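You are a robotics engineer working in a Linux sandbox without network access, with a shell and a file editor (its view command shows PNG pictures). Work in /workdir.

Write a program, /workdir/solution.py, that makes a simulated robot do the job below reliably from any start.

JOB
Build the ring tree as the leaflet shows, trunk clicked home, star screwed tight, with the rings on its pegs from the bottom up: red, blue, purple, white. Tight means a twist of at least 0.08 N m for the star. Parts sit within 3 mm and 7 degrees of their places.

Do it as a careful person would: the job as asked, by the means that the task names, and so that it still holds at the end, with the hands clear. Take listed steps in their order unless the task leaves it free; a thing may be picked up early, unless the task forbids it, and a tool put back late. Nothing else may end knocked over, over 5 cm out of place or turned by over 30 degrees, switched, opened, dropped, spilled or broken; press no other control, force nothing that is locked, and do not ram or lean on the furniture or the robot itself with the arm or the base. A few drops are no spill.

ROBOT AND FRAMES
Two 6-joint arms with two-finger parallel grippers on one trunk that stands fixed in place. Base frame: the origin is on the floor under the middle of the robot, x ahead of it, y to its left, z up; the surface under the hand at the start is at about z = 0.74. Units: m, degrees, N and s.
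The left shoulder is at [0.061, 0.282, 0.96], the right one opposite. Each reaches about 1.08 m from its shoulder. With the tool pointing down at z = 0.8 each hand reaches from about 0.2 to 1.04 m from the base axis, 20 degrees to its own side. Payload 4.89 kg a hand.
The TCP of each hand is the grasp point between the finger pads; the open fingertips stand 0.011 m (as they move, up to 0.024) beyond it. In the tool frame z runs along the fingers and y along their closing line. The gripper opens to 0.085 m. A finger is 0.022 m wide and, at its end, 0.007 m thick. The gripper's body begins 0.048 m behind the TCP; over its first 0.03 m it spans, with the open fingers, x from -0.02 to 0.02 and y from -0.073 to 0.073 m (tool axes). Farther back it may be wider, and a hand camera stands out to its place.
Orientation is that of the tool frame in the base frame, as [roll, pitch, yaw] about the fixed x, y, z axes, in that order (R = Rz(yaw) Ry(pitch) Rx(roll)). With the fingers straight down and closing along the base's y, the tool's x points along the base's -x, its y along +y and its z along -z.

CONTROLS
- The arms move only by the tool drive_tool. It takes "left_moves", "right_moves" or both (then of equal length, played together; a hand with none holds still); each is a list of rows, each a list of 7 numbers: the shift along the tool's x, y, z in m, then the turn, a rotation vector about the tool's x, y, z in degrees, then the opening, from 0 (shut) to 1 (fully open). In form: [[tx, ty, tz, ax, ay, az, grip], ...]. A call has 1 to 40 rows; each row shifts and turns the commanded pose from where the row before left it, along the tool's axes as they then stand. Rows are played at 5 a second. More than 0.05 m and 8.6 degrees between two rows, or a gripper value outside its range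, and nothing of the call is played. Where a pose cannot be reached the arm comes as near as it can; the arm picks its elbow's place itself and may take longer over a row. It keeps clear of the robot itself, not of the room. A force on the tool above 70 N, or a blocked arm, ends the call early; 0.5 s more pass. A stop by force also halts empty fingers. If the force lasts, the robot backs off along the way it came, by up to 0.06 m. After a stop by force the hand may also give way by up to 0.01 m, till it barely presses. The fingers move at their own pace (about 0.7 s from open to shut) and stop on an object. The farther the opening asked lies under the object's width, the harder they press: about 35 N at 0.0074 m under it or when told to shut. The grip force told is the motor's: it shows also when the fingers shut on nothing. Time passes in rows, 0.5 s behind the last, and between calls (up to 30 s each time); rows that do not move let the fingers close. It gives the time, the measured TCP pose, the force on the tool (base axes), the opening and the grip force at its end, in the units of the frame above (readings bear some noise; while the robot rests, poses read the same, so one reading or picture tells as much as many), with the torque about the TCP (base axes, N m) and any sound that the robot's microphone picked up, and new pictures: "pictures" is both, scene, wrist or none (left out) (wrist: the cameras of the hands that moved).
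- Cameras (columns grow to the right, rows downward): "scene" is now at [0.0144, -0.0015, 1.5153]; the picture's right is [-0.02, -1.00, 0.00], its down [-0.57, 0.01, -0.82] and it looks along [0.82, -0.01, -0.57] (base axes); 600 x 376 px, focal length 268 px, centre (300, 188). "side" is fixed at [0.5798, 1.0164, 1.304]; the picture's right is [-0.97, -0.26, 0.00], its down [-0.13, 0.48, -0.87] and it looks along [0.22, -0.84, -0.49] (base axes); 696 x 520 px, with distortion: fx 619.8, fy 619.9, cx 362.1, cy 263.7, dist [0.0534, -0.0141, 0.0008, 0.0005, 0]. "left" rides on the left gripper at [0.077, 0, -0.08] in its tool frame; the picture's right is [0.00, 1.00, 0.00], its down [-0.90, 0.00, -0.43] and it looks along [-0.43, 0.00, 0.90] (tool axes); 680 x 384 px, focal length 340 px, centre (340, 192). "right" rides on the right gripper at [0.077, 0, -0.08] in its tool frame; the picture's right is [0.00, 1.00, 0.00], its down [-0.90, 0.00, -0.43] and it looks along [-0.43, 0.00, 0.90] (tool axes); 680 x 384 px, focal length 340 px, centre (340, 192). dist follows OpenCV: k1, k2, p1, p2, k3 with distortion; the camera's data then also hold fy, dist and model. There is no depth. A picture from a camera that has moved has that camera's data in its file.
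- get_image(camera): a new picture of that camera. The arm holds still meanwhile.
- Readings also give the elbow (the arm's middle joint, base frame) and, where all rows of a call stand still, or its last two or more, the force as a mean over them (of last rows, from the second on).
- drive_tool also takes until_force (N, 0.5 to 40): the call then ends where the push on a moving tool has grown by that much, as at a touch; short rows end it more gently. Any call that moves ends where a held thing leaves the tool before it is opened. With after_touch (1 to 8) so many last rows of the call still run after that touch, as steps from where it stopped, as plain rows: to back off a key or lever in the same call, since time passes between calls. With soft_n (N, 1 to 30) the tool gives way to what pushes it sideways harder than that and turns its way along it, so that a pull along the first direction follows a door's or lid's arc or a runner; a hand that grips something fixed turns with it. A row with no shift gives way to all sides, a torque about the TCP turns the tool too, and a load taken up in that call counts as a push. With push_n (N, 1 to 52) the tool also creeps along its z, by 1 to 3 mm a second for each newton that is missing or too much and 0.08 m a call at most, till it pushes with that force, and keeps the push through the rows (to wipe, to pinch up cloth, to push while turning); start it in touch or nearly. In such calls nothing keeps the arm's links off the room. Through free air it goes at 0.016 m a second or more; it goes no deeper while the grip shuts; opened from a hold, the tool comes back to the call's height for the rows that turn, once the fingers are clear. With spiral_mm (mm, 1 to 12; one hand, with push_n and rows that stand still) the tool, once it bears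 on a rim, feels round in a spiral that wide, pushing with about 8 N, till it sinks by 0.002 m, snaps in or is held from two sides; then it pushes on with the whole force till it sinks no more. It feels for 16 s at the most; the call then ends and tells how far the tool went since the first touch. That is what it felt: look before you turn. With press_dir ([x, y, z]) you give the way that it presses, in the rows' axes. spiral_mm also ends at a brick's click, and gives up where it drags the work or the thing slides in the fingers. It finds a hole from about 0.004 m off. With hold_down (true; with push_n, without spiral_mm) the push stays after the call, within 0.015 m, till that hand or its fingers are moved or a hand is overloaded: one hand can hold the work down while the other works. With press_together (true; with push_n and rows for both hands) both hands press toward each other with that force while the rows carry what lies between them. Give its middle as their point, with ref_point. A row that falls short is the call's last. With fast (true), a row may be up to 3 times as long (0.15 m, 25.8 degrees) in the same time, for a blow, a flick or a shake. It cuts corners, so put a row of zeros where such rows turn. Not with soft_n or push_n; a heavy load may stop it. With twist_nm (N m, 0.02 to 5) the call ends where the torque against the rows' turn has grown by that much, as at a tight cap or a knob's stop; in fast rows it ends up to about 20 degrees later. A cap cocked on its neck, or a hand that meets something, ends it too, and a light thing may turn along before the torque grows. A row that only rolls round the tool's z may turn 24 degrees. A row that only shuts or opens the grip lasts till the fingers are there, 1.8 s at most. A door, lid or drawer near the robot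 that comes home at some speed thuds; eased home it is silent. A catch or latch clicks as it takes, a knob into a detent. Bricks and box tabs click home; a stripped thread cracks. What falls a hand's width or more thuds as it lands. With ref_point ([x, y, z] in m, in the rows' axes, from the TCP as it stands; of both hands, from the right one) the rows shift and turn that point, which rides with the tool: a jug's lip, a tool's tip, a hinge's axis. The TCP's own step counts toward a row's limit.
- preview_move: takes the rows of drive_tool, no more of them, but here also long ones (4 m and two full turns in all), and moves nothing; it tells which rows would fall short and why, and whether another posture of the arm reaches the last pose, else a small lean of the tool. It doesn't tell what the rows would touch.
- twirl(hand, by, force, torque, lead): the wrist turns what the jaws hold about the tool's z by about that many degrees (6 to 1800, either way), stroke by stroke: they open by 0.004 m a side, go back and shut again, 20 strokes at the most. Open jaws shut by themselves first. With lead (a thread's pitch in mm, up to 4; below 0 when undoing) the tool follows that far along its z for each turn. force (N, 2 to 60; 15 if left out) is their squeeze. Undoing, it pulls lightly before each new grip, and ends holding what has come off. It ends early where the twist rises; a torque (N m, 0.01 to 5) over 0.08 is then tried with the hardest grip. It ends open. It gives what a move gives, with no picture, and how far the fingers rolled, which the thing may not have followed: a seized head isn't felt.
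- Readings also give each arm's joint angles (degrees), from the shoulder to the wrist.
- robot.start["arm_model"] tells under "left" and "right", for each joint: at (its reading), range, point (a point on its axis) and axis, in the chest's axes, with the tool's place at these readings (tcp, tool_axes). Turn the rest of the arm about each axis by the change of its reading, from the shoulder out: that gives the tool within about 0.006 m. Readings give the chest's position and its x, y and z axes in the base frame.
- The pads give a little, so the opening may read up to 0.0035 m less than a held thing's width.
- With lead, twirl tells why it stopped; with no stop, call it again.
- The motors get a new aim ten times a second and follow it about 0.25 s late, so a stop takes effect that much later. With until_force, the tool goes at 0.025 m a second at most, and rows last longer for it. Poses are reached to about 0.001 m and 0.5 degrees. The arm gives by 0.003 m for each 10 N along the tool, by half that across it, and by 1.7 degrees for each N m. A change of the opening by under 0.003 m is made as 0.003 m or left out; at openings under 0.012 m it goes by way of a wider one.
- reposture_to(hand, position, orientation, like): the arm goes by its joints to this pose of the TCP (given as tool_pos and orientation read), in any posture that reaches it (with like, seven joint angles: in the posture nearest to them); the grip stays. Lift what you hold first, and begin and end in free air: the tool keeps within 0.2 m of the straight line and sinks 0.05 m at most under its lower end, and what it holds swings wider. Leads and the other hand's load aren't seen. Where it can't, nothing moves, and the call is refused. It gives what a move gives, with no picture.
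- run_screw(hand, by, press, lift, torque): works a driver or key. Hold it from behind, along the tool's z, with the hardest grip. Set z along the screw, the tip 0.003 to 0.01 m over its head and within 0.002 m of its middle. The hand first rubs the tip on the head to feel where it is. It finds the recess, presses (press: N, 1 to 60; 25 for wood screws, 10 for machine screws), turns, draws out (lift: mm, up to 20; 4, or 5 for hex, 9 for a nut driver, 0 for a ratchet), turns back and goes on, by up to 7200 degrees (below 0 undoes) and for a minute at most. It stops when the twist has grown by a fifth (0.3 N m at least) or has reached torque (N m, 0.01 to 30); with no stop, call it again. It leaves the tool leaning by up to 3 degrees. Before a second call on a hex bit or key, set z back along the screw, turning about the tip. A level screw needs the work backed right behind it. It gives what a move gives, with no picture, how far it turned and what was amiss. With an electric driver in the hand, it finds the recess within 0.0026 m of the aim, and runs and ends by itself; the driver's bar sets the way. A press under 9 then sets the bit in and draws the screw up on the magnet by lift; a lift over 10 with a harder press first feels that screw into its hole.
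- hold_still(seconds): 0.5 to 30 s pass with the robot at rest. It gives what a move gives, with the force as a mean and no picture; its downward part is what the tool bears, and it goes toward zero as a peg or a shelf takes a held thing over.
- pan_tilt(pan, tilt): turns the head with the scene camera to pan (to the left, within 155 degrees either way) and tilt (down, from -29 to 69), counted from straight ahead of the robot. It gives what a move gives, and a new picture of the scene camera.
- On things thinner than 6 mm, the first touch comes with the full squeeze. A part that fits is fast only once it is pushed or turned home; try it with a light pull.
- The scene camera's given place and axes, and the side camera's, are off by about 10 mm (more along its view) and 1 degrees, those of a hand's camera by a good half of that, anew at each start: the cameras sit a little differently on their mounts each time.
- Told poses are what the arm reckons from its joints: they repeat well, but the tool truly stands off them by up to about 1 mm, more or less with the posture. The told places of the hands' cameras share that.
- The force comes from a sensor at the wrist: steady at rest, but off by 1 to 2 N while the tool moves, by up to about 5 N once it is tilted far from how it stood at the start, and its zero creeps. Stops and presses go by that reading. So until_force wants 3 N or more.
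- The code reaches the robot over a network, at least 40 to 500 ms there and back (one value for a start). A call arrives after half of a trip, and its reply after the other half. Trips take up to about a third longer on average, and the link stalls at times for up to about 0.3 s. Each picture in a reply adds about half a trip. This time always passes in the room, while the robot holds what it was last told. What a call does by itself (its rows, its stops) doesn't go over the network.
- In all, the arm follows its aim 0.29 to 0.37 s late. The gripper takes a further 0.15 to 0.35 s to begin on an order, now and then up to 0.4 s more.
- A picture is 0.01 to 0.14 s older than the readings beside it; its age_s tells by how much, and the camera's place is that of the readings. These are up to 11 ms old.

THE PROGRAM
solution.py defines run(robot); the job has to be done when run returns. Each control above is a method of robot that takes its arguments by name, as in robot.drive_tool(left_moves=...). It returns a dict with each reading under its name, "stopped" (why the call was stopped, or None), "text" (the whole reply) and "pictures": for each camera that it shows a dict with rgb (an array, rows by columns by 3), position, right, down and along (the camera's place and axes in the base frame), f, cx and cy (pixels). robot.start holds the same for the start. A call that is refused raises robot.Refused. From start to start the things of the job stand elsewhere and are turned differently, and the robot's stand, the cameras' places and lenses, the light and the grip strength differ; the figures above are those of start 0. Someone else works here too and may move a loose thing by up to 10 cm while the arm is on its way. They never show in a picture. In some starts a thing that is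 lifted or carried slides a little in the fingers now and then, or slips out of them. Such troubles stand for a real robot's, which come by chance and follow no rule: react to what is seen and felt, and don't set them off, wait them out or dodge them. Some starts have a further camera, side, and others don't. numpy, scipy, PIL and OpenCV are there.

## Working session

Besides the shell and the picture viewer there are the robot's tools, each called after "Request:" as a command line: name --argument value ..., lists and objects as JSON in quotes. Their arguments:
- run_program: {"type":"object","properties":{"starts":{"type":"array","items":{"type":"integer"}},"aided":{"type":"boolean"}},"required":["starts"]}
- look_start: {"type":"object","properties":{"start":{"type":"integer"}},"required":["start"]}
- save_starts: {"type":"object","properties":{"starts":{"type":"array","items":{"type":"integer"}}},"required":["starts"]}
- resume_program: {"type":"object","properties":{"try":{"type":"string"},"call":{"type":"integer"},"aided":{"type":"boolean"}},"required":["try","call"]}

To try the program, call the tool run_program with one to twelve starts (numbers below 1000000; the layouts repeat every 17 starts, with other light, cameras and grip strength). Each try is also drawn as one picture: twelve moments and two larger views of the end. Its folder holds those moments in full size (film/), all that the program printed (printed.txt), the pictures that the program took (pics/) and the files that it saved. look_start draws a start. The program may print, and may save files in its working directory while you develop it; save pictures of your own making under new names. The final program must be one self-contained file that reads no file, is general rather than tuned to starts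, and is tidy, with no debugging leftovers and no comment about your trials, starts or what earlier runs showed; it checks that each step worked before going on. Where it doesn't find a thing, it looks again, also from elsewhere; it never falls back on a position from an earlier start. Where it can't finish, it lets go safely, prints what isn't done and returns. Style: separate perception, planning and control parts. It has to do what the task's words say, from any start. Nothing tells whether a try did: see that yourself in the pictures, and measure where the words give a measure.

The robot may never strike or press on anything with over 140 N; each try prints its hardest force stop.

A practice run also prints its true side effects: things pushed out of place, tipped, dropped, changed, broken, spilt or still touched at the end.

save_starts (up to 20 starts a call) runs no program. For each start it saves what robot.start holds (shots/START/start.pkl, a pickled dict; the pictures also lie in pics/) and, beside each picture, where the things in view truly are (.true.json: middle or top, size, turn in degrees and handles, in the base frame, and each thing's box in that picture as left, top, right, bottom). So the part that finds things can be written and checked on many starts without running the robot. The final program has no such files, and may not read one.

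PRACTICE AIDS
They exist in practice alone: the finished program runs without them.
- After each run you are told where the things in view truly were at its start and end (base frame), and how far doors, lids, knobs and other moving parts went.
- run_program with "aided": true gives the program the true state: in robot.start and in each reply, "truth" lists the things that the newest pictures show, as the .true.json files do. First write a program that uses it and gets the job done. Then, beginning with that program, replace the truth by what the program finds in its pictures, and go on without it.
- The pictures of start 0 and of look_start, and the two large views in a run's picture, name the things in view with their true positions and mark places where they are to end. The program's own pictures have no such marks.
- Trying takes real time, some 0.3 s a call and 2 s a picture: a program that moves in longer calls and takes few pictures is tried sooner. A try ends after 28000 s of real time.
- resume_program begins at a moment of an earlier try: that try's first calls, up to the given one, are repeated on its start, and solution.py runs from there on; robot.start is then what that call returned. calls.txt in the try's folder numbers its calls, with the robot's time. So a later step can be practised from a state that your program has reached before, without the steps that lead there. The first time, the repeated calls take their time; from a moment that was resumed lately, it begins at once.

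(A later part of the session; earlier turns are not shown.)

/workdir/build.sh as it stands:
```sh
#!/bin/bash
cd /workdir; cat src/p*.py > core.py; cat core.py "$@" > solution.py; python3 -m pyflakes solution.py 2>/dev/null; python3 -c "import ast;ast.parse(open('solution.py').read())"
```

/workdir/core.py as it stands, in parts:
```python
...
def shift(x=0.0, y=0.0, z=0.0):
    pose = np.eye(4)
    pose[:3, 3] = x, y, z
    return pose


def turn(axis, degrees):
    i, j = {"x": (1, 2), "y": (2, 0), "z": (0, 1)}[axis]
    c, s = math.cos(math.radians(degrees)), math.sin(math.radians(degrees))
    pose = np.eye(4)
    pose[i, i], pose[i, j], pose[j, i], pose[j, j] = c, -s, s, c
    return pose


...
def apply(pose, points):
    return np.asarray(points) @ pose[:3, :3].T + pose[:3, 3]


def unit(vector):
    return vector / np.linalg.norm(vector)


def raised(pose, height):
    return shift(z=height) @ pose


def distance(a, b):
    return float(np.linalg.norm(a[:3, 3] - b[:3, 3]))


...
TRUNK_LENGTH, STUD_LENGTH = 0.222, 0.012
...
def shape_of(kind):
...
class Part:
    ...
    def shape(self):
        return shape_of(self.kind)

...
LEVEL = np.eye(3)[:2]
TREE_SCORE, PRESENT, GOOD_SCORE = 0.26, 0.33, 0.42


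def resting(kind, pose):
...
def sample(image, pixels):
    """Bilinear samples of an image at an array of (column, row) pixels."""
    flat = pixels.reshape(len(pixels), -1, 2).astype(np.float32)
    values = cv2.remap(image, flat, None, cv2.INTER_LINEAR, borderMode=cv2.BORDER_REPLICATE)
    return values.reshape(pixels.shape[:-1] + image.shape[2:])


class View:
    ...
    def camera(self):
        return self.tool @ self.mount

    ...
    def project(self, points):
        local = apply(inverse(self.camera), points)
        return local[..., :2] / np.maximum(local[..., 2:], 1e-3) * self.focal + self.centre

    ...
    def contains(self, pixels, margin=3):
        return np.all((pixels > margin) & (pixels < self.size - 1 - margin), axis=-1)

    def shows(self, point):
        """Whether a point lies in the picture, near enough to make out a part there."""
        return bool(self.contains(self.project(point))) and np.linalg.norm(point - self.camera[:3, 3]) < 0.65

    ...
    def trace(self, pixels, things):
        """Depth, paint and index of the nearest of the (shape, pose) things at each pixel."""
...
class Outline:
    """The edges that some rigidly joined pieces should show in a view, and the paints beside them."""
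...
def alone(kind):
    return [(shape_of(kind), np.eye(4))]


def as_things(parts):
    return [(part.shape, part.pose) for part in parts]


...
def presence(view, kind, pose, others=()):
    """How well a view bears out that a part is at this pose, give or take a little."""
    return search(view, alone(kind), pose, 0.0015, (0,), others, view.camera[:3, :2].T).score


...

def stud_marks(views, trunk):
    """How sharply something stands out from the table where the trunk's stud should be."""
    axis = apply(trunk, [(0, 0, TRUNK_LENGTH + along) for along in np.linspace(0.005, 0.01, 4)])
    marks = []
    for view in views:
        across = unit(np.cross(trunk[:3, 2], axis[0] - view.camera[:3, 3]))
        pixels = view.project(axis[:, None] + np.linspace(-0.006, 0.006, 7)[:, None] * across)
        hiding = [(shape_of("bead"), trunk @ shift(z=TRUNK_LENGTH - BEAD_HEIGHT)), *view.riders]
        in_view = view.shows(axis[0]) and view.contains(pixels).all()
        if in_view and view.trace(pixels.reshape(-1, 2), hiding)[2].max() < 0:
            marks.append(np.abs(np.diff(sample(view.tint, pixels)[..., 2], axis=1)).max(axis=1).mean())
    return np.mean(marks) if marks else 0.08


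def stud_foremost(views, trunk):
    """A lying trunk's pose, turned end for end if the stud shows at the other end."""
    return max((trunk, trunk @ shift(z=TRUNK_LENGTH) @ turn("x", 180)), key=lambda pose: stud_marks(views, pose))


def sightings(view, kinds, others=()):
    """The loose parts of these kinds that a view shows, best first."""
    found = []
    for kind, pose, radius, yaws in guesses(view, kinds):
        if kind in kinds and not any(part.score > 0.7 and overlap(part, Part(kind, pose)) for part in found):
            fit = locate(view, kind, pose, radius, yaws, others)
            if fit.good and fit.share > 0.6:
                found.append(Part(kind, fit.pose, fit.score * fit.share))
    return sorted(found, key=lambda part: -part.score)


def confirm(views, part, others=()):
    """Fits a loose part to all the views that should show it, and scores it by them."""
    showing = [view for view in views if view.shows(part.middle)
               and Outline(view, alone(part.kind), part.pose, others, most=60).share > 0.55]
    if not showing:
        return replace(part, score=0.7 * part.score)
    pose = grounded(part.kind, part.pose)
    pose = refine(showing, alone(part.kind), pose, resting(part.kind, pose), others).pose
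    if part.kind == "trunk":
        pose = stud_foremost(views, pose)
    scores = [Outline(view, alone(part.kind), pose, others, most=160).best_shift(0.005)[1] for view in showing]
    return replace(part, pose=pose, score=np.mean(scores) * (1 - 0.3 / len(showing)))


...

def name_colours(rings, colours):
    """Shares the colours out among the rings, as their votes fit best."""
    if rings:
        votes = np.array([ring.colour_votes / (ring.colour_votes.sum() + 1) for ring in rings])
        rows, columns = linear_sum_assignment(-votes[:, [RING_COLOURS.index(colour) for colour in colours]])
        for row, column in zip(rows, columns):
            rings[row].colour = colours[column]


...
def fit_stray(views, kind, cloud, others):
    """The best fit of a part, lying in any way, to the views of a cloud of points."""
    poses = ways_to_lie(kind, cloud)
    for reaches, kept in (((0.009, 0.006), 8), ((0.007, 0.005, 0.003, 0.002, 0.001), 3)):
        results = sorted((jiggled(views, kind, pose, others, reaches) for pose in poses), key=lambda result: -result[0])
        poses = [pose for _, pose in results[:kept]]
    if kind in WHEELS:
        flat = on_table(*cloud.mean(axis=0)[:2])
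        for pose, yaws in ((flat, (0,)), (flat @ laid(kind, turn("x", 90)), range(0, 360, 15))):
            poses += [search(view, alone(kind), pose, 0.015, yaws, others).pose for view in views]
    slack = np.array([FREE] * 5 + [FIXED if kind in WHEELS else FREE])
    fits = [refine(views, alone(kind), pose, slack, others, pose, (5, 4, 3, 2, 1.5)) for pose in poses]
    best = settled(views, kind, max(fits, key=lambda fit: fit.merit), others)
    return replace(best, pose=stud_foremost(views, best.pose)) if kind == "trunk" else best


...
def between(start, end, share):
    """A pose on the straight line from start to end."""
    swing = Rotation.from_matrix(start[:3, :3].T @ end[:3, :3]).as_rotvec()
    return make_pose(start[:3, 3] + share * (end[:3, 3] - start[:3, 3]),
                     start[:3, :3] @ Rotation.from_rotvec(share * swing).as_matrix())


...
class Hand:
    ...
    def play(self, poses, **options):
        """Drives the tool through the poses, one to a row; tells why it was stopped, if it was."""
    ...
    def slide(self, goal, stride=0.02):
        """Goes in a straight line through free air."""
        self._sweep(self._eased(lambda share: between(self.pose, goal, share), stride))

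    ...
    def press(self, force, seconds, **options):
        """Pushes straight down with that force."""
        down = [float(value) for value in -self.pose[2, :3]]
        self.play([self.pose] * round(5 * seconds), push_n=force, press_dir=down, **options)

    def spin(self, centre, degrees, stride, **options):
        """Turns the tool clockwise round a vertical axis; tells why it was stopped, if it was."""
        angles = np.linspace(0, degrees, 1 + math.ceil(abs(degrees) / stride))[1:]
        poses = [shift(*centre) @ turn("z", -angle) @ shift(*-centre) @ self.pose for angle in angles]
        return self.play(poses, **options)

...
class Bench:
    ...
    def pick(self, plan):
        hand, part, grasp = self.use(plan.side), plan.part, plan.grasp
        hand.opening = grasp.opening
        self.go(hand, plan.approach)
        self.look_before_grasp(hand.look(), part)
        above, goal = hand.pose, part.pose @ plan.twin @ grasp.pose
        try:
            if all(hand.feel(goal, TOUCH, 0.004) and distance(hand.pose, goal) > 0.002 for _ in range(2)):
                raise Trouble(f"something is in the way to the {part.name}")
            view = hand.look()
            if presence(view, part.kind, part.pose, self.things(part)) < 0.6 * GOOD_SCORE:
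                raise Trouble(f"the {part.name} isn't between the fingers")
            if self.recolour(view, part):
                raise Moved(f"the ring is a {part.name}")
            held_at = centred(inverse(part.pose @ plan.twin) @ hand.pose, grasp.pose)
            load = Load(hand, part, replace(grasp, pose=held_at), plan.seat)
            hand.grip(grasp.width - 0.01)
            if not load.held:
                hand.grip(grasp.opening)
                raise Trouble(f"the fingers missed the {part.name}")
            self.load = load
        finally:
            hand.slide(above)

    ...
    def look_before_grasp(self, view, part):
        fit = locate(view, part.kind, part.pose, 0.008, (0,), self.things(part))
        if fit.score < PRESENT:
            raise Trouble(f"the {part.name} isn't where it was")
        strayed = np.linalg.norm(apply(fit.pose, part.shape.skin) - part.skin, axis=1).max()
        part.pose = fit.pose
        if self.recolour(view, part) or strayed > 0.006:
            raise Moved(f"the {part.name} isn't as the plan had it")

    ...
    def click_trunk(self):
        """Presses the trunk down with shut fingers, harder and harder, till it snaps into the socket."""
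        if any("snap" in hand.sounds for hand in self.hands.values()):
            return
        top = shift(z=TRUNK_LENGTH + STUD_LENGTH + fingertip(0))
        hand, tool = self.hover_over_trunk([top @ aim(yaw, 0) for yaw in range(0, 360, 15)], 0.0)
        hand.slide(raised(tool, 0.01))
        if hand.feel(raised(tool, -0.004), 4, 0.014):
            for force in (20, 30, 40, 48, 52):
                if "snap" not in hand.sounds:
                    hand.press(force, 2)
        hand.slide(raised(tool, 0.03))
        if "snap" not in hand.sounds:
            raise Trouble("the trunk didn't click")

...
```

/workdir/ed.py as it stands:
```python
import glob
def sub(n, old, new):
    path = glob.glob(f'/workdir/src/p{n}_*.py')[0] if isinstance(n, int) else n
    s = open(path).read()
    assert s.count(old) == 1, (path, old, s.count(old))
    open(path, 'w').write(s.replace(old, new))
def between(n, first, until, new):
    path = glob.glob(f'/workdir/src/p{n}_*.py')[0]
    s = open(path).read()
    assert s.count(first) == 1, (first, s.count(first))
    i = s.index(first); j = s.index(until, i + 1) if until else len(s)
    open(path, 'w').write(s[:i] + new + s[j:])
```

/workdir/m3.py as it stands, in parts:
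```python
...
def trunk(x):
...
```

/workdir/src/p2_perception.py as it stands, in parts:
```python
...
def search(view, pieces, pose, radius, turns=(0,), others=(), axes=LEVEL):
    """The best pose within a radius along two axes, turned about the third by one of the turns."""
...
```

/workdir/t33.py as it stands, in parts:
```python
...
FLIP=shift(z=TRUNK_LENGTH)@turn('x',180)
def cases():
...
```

```bash
cd /workdir && python3 - <<'E'
import glob,re
for d in sorted(glob.glob('runs/02[789]_*')+glob.glob('runs/031_*')):
    L=open(d+'/log.txt').read().split('\n')
    idx=[k for k,l in enumerate(L) if 'torque grew' in l]
    if not idx: continue
    i=idx[-1]; tz=lambda l: float(re.search(r'Tz (\S+)',l)[1]); j6=lambda l:int(re.search(r'j6 (\S+)',l)[1])
    seq=[]
    for l in L[i+1:]:
        if 'play' not in l or 'w 0.0' not in l or float(re.search(r' w (\S+)',l)[1])>0.02: break
        seq.append('%.2f'%tz(l))
    ft=next((l for l in L[i:] if 'follow_tree' in l),'')
    n=sum('twist_nm' in l for l in L)
    print(d[5:],'stops',len(idx),'strokes',n,'idle %.2f'%tz(L[i-1]),'stop %.2f'%tz(L[i]),' '.join(seq),'|',ft.split('d(mm)=')[-1])
E
```

```text
027_start34 stops 1 strokes 13 idle -0.08 stop -0.12 0.04 0.04 0.04 0.01 0.07 0.08 0.09 0.09 0.10 0.10 0.10 0.11 0.11 0.17 | [-1.1 -0.3 -0.5] r=[ 0.  -0.  -0.6]
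027_start36 stops 1 strokes 14 idle -0.01 stop -0.11 0.11 0.13 0.12 0.11 0.14 0.13 0.14 0.14 0.13 0.21 0.20 0.37 | [ 2.1 -1.4  0.1] r=[-0.  -0.  -4.2]
027_start38 stops 1 strokes 13 idle 0.00 stop -0.08 0.12 0.12 0.13 0.14 0.15 0.16 0.16 0.16 0.16 0.16 0.49 | [0.3 0.  0.1] r=[0.  0.  0.1]
027_start41 stops 1 strokes 13 idle 0.01 stop -0.12 0.12 0.13 0.14 0.14 0.15 0.15 0.14 0.14 0.53 | [ 0.1 -0.5  0.1] r=[ 0.   0.  -0.3]
027_start43 stops 1 strokes 13 idle 0.03 stop -0.11 0.14 0.15 0.17 0.17 0.16 0.17 0.16 0.50 | [-0.3  0.  -0.2] r=[0. 0. 0.]
027_start46 stops 1 strokes 13 idle 0.05 stop -0.08 0.15 0.15 0.16 0.17 0.17 0.17 0.19 0.18 0.52 | [ 0.1 -0.2 -0. ] r=[ 0.  -0.  -0.4]
027_start48 stops 1 strokes 14 idle 0.00 stop -0.10 0.12 0.14 0.14 0.16 0.14 0.15 0.14 0.15 0.53 | [-0.2  0.1 -0.2] r=[ 0.  0. -0.]
027_start49 stops 1 strokes 13 idle -0.01 stop -0.13 0.11 0.12 0.13 0.14 0.14 0.14 0.15 0.14 0.51 | [ 0.3 -0.2  0.1] r=[ 0.   0.  -0.2]
028_start52 stops 1 strokes 13 idle -0.02 stop -0.15 0.09 0.07 0.09 0.10 0.10 0.10 0.12 0.11 0.10 0.38 | [ 0.3 -0.   0.3] r=[ 0.   0.  -0.2]
028_start53 stops 1 strokes 13 idle 0.01 stop -0.08 0.10 0.11 0.14 0.15 0.15 0.16 0.16 0.17 0.17 0.16 0.16 0.37 | [-0.2 -0.2  0.2] r=[ 0.  -0.  -0.4]
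028_start54 stops 1 strokes 14 idle 0.00 stop -0.08 0.13 0.13 0.14 0.15 0.16 0.17 0.19 0.18 0.09 0.17 0.21 0.16 0.20 0.58 | [ 1.4 -1.7 -0. ] r=[ 0.  -0.  -5.1]
028_start56 stops 1 strokes 13 idle -0.01 stop -0.09 0.12 0.09 0.10 0.12 0.12 0.14 0.16 0.14 0.15 0.14 0.16 0.31 | [1.4 0.2 0.1] r=[ 0.   0.  -1.2]
028_start57 stops 1 strokes 13 idle 0.01 stop -0.11 0.12 0.13 0.14 0.14 0.16 0.15 0.15 0.15 0.37 | [ 0.4 -0.1 -0.1] r=[ 0.   0.  -0.1]
028_start59 stops 1 strokes 13 idle -0.01 stop -0.07 0.06 0.11 0.13 0.12 0.13 0.14 0.15 0.17 0.13 0.14 0.16 0.28 | [-1.  -1.  -0.2] r=[ 0.  -0.  -1.1]
028_start61 stops 1 strokes 13 idle -0.03 stop -0.14 0.10 0.11 0.12 0.12 0.12 0.13 0.13 0.27 | [1.2 0.8 0.4] r=[ 0.   0.  -0.6]
028_start62 stops 1 strokes 13 idle 0.02 stop -0.10 0.15 0.15 0.17 0.15 0.15 0.16 0.38 | [ 0.3  0.4 -0.3] r=[-0.   0.   0.1]
028_start64 stops 1 strokes 14 idle 0.00 stop -0.12 0.11 0.12 0.12 0.13 0.13 0.13 0.13 0.12 0.37 | [-0.2 -0.2 -0.2] r=[ 0.  -0.  -0.3]
029_start68 stops 1 strokes 13 idle 0.05 stop -0.08 0.15 0.15 0.18 0.18 0.18 0.20 0.17 0.20 0.23 0.63 | [ 0.4 -1.   0.1] r=[ 0.  -0.  -1.1]
029_start72 stops 1 strokes 13 idle -0.01 stop -0.10 0.10 0.11 0.11 0.12 0.13 0.14 0.14 0.14 0.15 0.25 | [0.4 0.1 0.1] r=[ 0.  0. -0.]
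029_start74 stops 1 strokes 13 idle -0.02 stop -0.12 0.12 0.10 0.11 0.13 0.16 0.16 0.15 0.14 0.23 | [-0.2 -0.2 -0.2] r=[-0.  -0.  -0.1]
029_start75 stops 1 strokes 13 idle -0.03 stop -0.14 0.08 0.08 0.09 0.10 0.12 0.11 0.11 0.11 0.11 0.26 | [ 0.1 -0.2  0.1] r=[ 0.   0.  -0.2]
029_start76 stops 1 strokes 13 idle -0.02 stop -0.16 0.09 0.10 0.11 0.11 0.11 0.11 0.12 0.28 | [0.5 0.4 0.1] r=[-0.   0.   0.2]
029_start77 stops 1 strokes 13 idle 0.01 stop -0.06 0.12 0.11 0.12 0.14 0.15 0.15 0.18 0.18 0.16 0.18 0.26 | [-0.1  0.3 -0.1] r=[ 0.  -0.  -0.6]
029_start80 stops 1 strokes 13 idle 0.01 stop -0.13 0.14 0.13 0.14 0.15 0.15 0.16 0.37 | [-0.3 -0.7 -0.4] r=[ 0.   0.  -0.1]
029_start82 stops 1 strokes 14 idle 0.03 stop -0.10 0.14 0.15 0.16 0.18 0.17 0.16 0.16 0.15 0.41 | [ 0.2  0.  -0.2] r=[ 0.   0.  -0.2]
029_start83 stops 1 strokes 13 idle 0.04 stop -0.14 0.14 0.17 0.17 0.18 0.18 0.40 | [-0.4 -0.4 -0. ] r=[ 0.  -0.  -0.4]
029_start84 stops 1 strokes 13 idle 0.04 stop -0.10 0.14 0.15 0.15 0.16 0.18 0.17 0.17 0.22 0.55 | [-0.2  0.2 -0.2] r=[-0.  0.  0.]
031_start100 stops 1 strokes 13 idle 0.03 stop -0.10 0.13 0.13 0.13 0.17 0.17 0.16 0.15 0.16 0.15 0.51 | [ 0.4 -0.   0. ] r=[ 0.  -0.  -0.1]
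031_start101 stops 1 strokes 13 idle 0.02 stop -0.09 0.13 0.14 0.14 0.14 0.18 0.17 0.14 0.16 0.17 0.49 | [-0.1  0.1 -0.1] r=[ 0.   0.  -0.2]
031_start86 stops 1 strokes 13 idle 0.03 stop -0.07 0.15 0.15 0.15 0.17 0.18 0.18 0.17 0.19 0.19 0.28 | [ 0.2 -0.4  0.1] r=[ 0.  0. -0.]
031_start87 stops 1 strokes 14 idle -0.07 stop -0.11 0.06 0.03 0.05 0.05 0.07 0.07 0.07 0.09 0.09 0.08 0.09 0.10 0.10 0.39 | [0.4 0.4 0. ] r=[-0.   0.  -0.3]
031_start88 stops 1 strokes 14 idle 0.01 stop -0.10 0.10 0.13 0.13 0.13 0.15 0.16 0.18 0.15 0.16 0.18 0.25 0.52 | [-0.6 -0.  -0.4] r=[ 0.  -0.  -0.7]
031_start90 stops 1 strokes 13 idle -0.01 stop -0.09 0.11 0.11 0.12 0.13 0.14 0.15 0.15 0.13 0.15 0.14 0.44 | [0.2 0.3 0. ] r=[-0.  0.  0.]
031_start92 stops 1 strokes 13 idle -0.01 stop -0.15 0.10 0.11 0.14 0.13 0.11 0.13 0.32 | [0.6 0.2 0.5] r=[-0.  0. -0.]
031_start94 stops 1 strokes 13 idle -0.01 stop -0.15 0.12 0.12 0.12 0.13 0.12 0.13 0.14 0.31 | [-0.3 -0.6 -0. ] r=[ 0.  -0.  -0.5]
031_start95 stops 1 strokes 13 idle 0.01 stop -0.09 0.13 0.13 0.16 0.15 0.16 0.14 0.17 0.17 0.33 | [-0.5  0.3 -0.1] r=[ 0.   0.  -0.2]
031_start97 stops 1 strokes 13 idle 0.03 stop -0.12 0.16 0.14 0.13 0.15 0.13 0.31 | [ 0.1 -0.1 -0.3] r=[ 0.  -0.  -0.1]
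031_start98 stops 1 strokes 14 idle 0.02 stop -0.10 0.14 0.15 0.16 0.16 0.17 0.17 0.17 0.18 0.30 | [2.8 2.4 0.1] r=[ 0.   0.  -3.3]
```

```bash
cd /workdir && python3 - <<'E'
from ed import *
between(2,'def stud_marks(views, trunk):','def sightings(view','''def stud_mark(view, trunk, others):
    """How clearly a thin bar stands out where the trunk's stud should be; None if the view can't tell."""
    axis = apply(trunk, [(0, 0, TRUNK_LENGTH + along) for along in np.linspace(0.003, 0.01, 8)])
    across = unit(np.cross(trunk[:3, 2], axis[0] - view.camera[:3, 3]))
    pixels = view.project(axis[:, None] + np.linspace(-0.008, 0.008, 17)[:, None] * across)
    if not (view.shows(axis[0]) and view.contains(pixels).all()):
        return None
    things = [(shape_of("trunk"), trunk @ shift(z=0.0015)), *view.riders, *others]
    _, paints, index = view.trace(pixels.reshape(-1, 2), things)
    free = ((paints != "wood") & (index <= 0)).reshape(pixels.shape[:2]).all(axis=1)
    if free.sum() < 3:
        return None
    light = np.ascontiguousarray(sample(view.tint, pixels[free])[..., 2])
    bars = [cv2.morphologyEx(light, hat, np.ones((1, 9))) for hat in (cv2.MORPH_BLACKHAT, cv2.MORPH_TOPHAT)]
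    return np.median(np.maximum(*bars)[:, 5:-5].max(axis=1))


def right_way_round(views, kind, pose, others):
    """A part's pose; for the trunk, turned end for end if the stud shows at the other end."""
    def studded(trunk):
        marks = [stud_mark(view, trunk, others) for view in views]
        return np.median([mark for mark in marks if mark is not None] or [FAINTEST_STUD])

    return max((pose, pose @ shift(z=TRUNK_LENGTH) @ turn("x", 180)), key=studded) if kind == "trunk" else pose


''')
sub(2,"TREE_SCORE, PRESENT, GOOD_SCORE = 0.26, 0.33, 0.42\n","TREE_SCORE, PRESENT, GOOD_SCORE = 0.26, 0.33, 0.42\nFAINTEST_STUD = 0.08\n")
sub(2,'''    if part.kind == "trunk":
        pose = stud_foremost(views, pose)
''','''    pose = right_way_round(views, part.kind, pose, others)
''')
sub(2,'''    return replace(best, pose=stud_foremost(views, best.pose)) if kind == "trunk" else best
''','''    return replace(best, pose=right_way_round(views, kind, best.pose, others))
''')
sub(2,'''def name_colours(rings, colours):''','''def is_gone(view, part, others=()):
    """Whether a view ought to show a part and doesn't."""
    in_sight = len(Outline(view, alone(part.kind), part.pose, others).points) >= 20
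    return in_sight and presence(view, part.kind, part.pose, others) < 0.6 * GOOD_SCORE


def name_colours(rings, colours):''')
sub(6,"            if presence(view, part.kind, part.pose, self.things(part)) < 0.6 * GOOD_SCORE:\n","            if is_gone(view, part, self.things(part)):\n")
sub(6,'''        strayed = np.linalg.norm(apply(fit.pose, part.shape.skin) - part.skin, axis=1).max()
        part.pose = fit.pose
''','''        pose = right_way_round([view], part.kind, fit.pose, self.things(part))
        strayed = np.linalg.norm(apply(pose, part.shape.skin) - part.skin, axis=1).max()
        part.pose = pose
''')
sub(5,'''    def spin(self, centre''','''    def ease_off(self):
        """Rises from a hard press, under which the arm has given way."""
        self.play([raised(self.pose, height) for height in (0.015, 0.03, 0.03)])
        self.pose = self.measured_pose

    def spin(self, centre''')
sub(6,'''                    hand.press(force, 2)
        hand.slide(raised(tool, 0.03))
''','''                    hand.press(force, 2)
            hand.ease_off()
        hand.slide(raised(tool, 0.03))
''')
E
./build.sh dev_log.py; awk 'length>120' core.py; grep -n "stud_" src/*.py
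cat > t34.py <<'E'
from t33 import *
bad=0
for d,V,pose,close,P in cases():
    tr=next(p for p in P.loose if p.kind=='trunk'); o=as_things([p for p in P.tree+P.loose if p is not tr])
    res=[distance(right_way_round(V,'trunk',p,oo),pose)<.01 for p in (pose,pose@FLIP) for oo in ((),o)]
    res2=[distance(right_way_round([v],'trunk',q,o),p)<.01 for v,p in close for q in (p,p@FLIP)]
    if not all(res+res2): print(d,res,res2)
print('done')
E
python3 t34.py
```

```text
src/p2_perception.py:438:def stud_mark(view, trunk, others):
src/p2_perception.py:458:        marks = [stud_mark(view, trunk, others) for view in views]
runs/031_start98 [True, True, True, True] [True, False]
done
```

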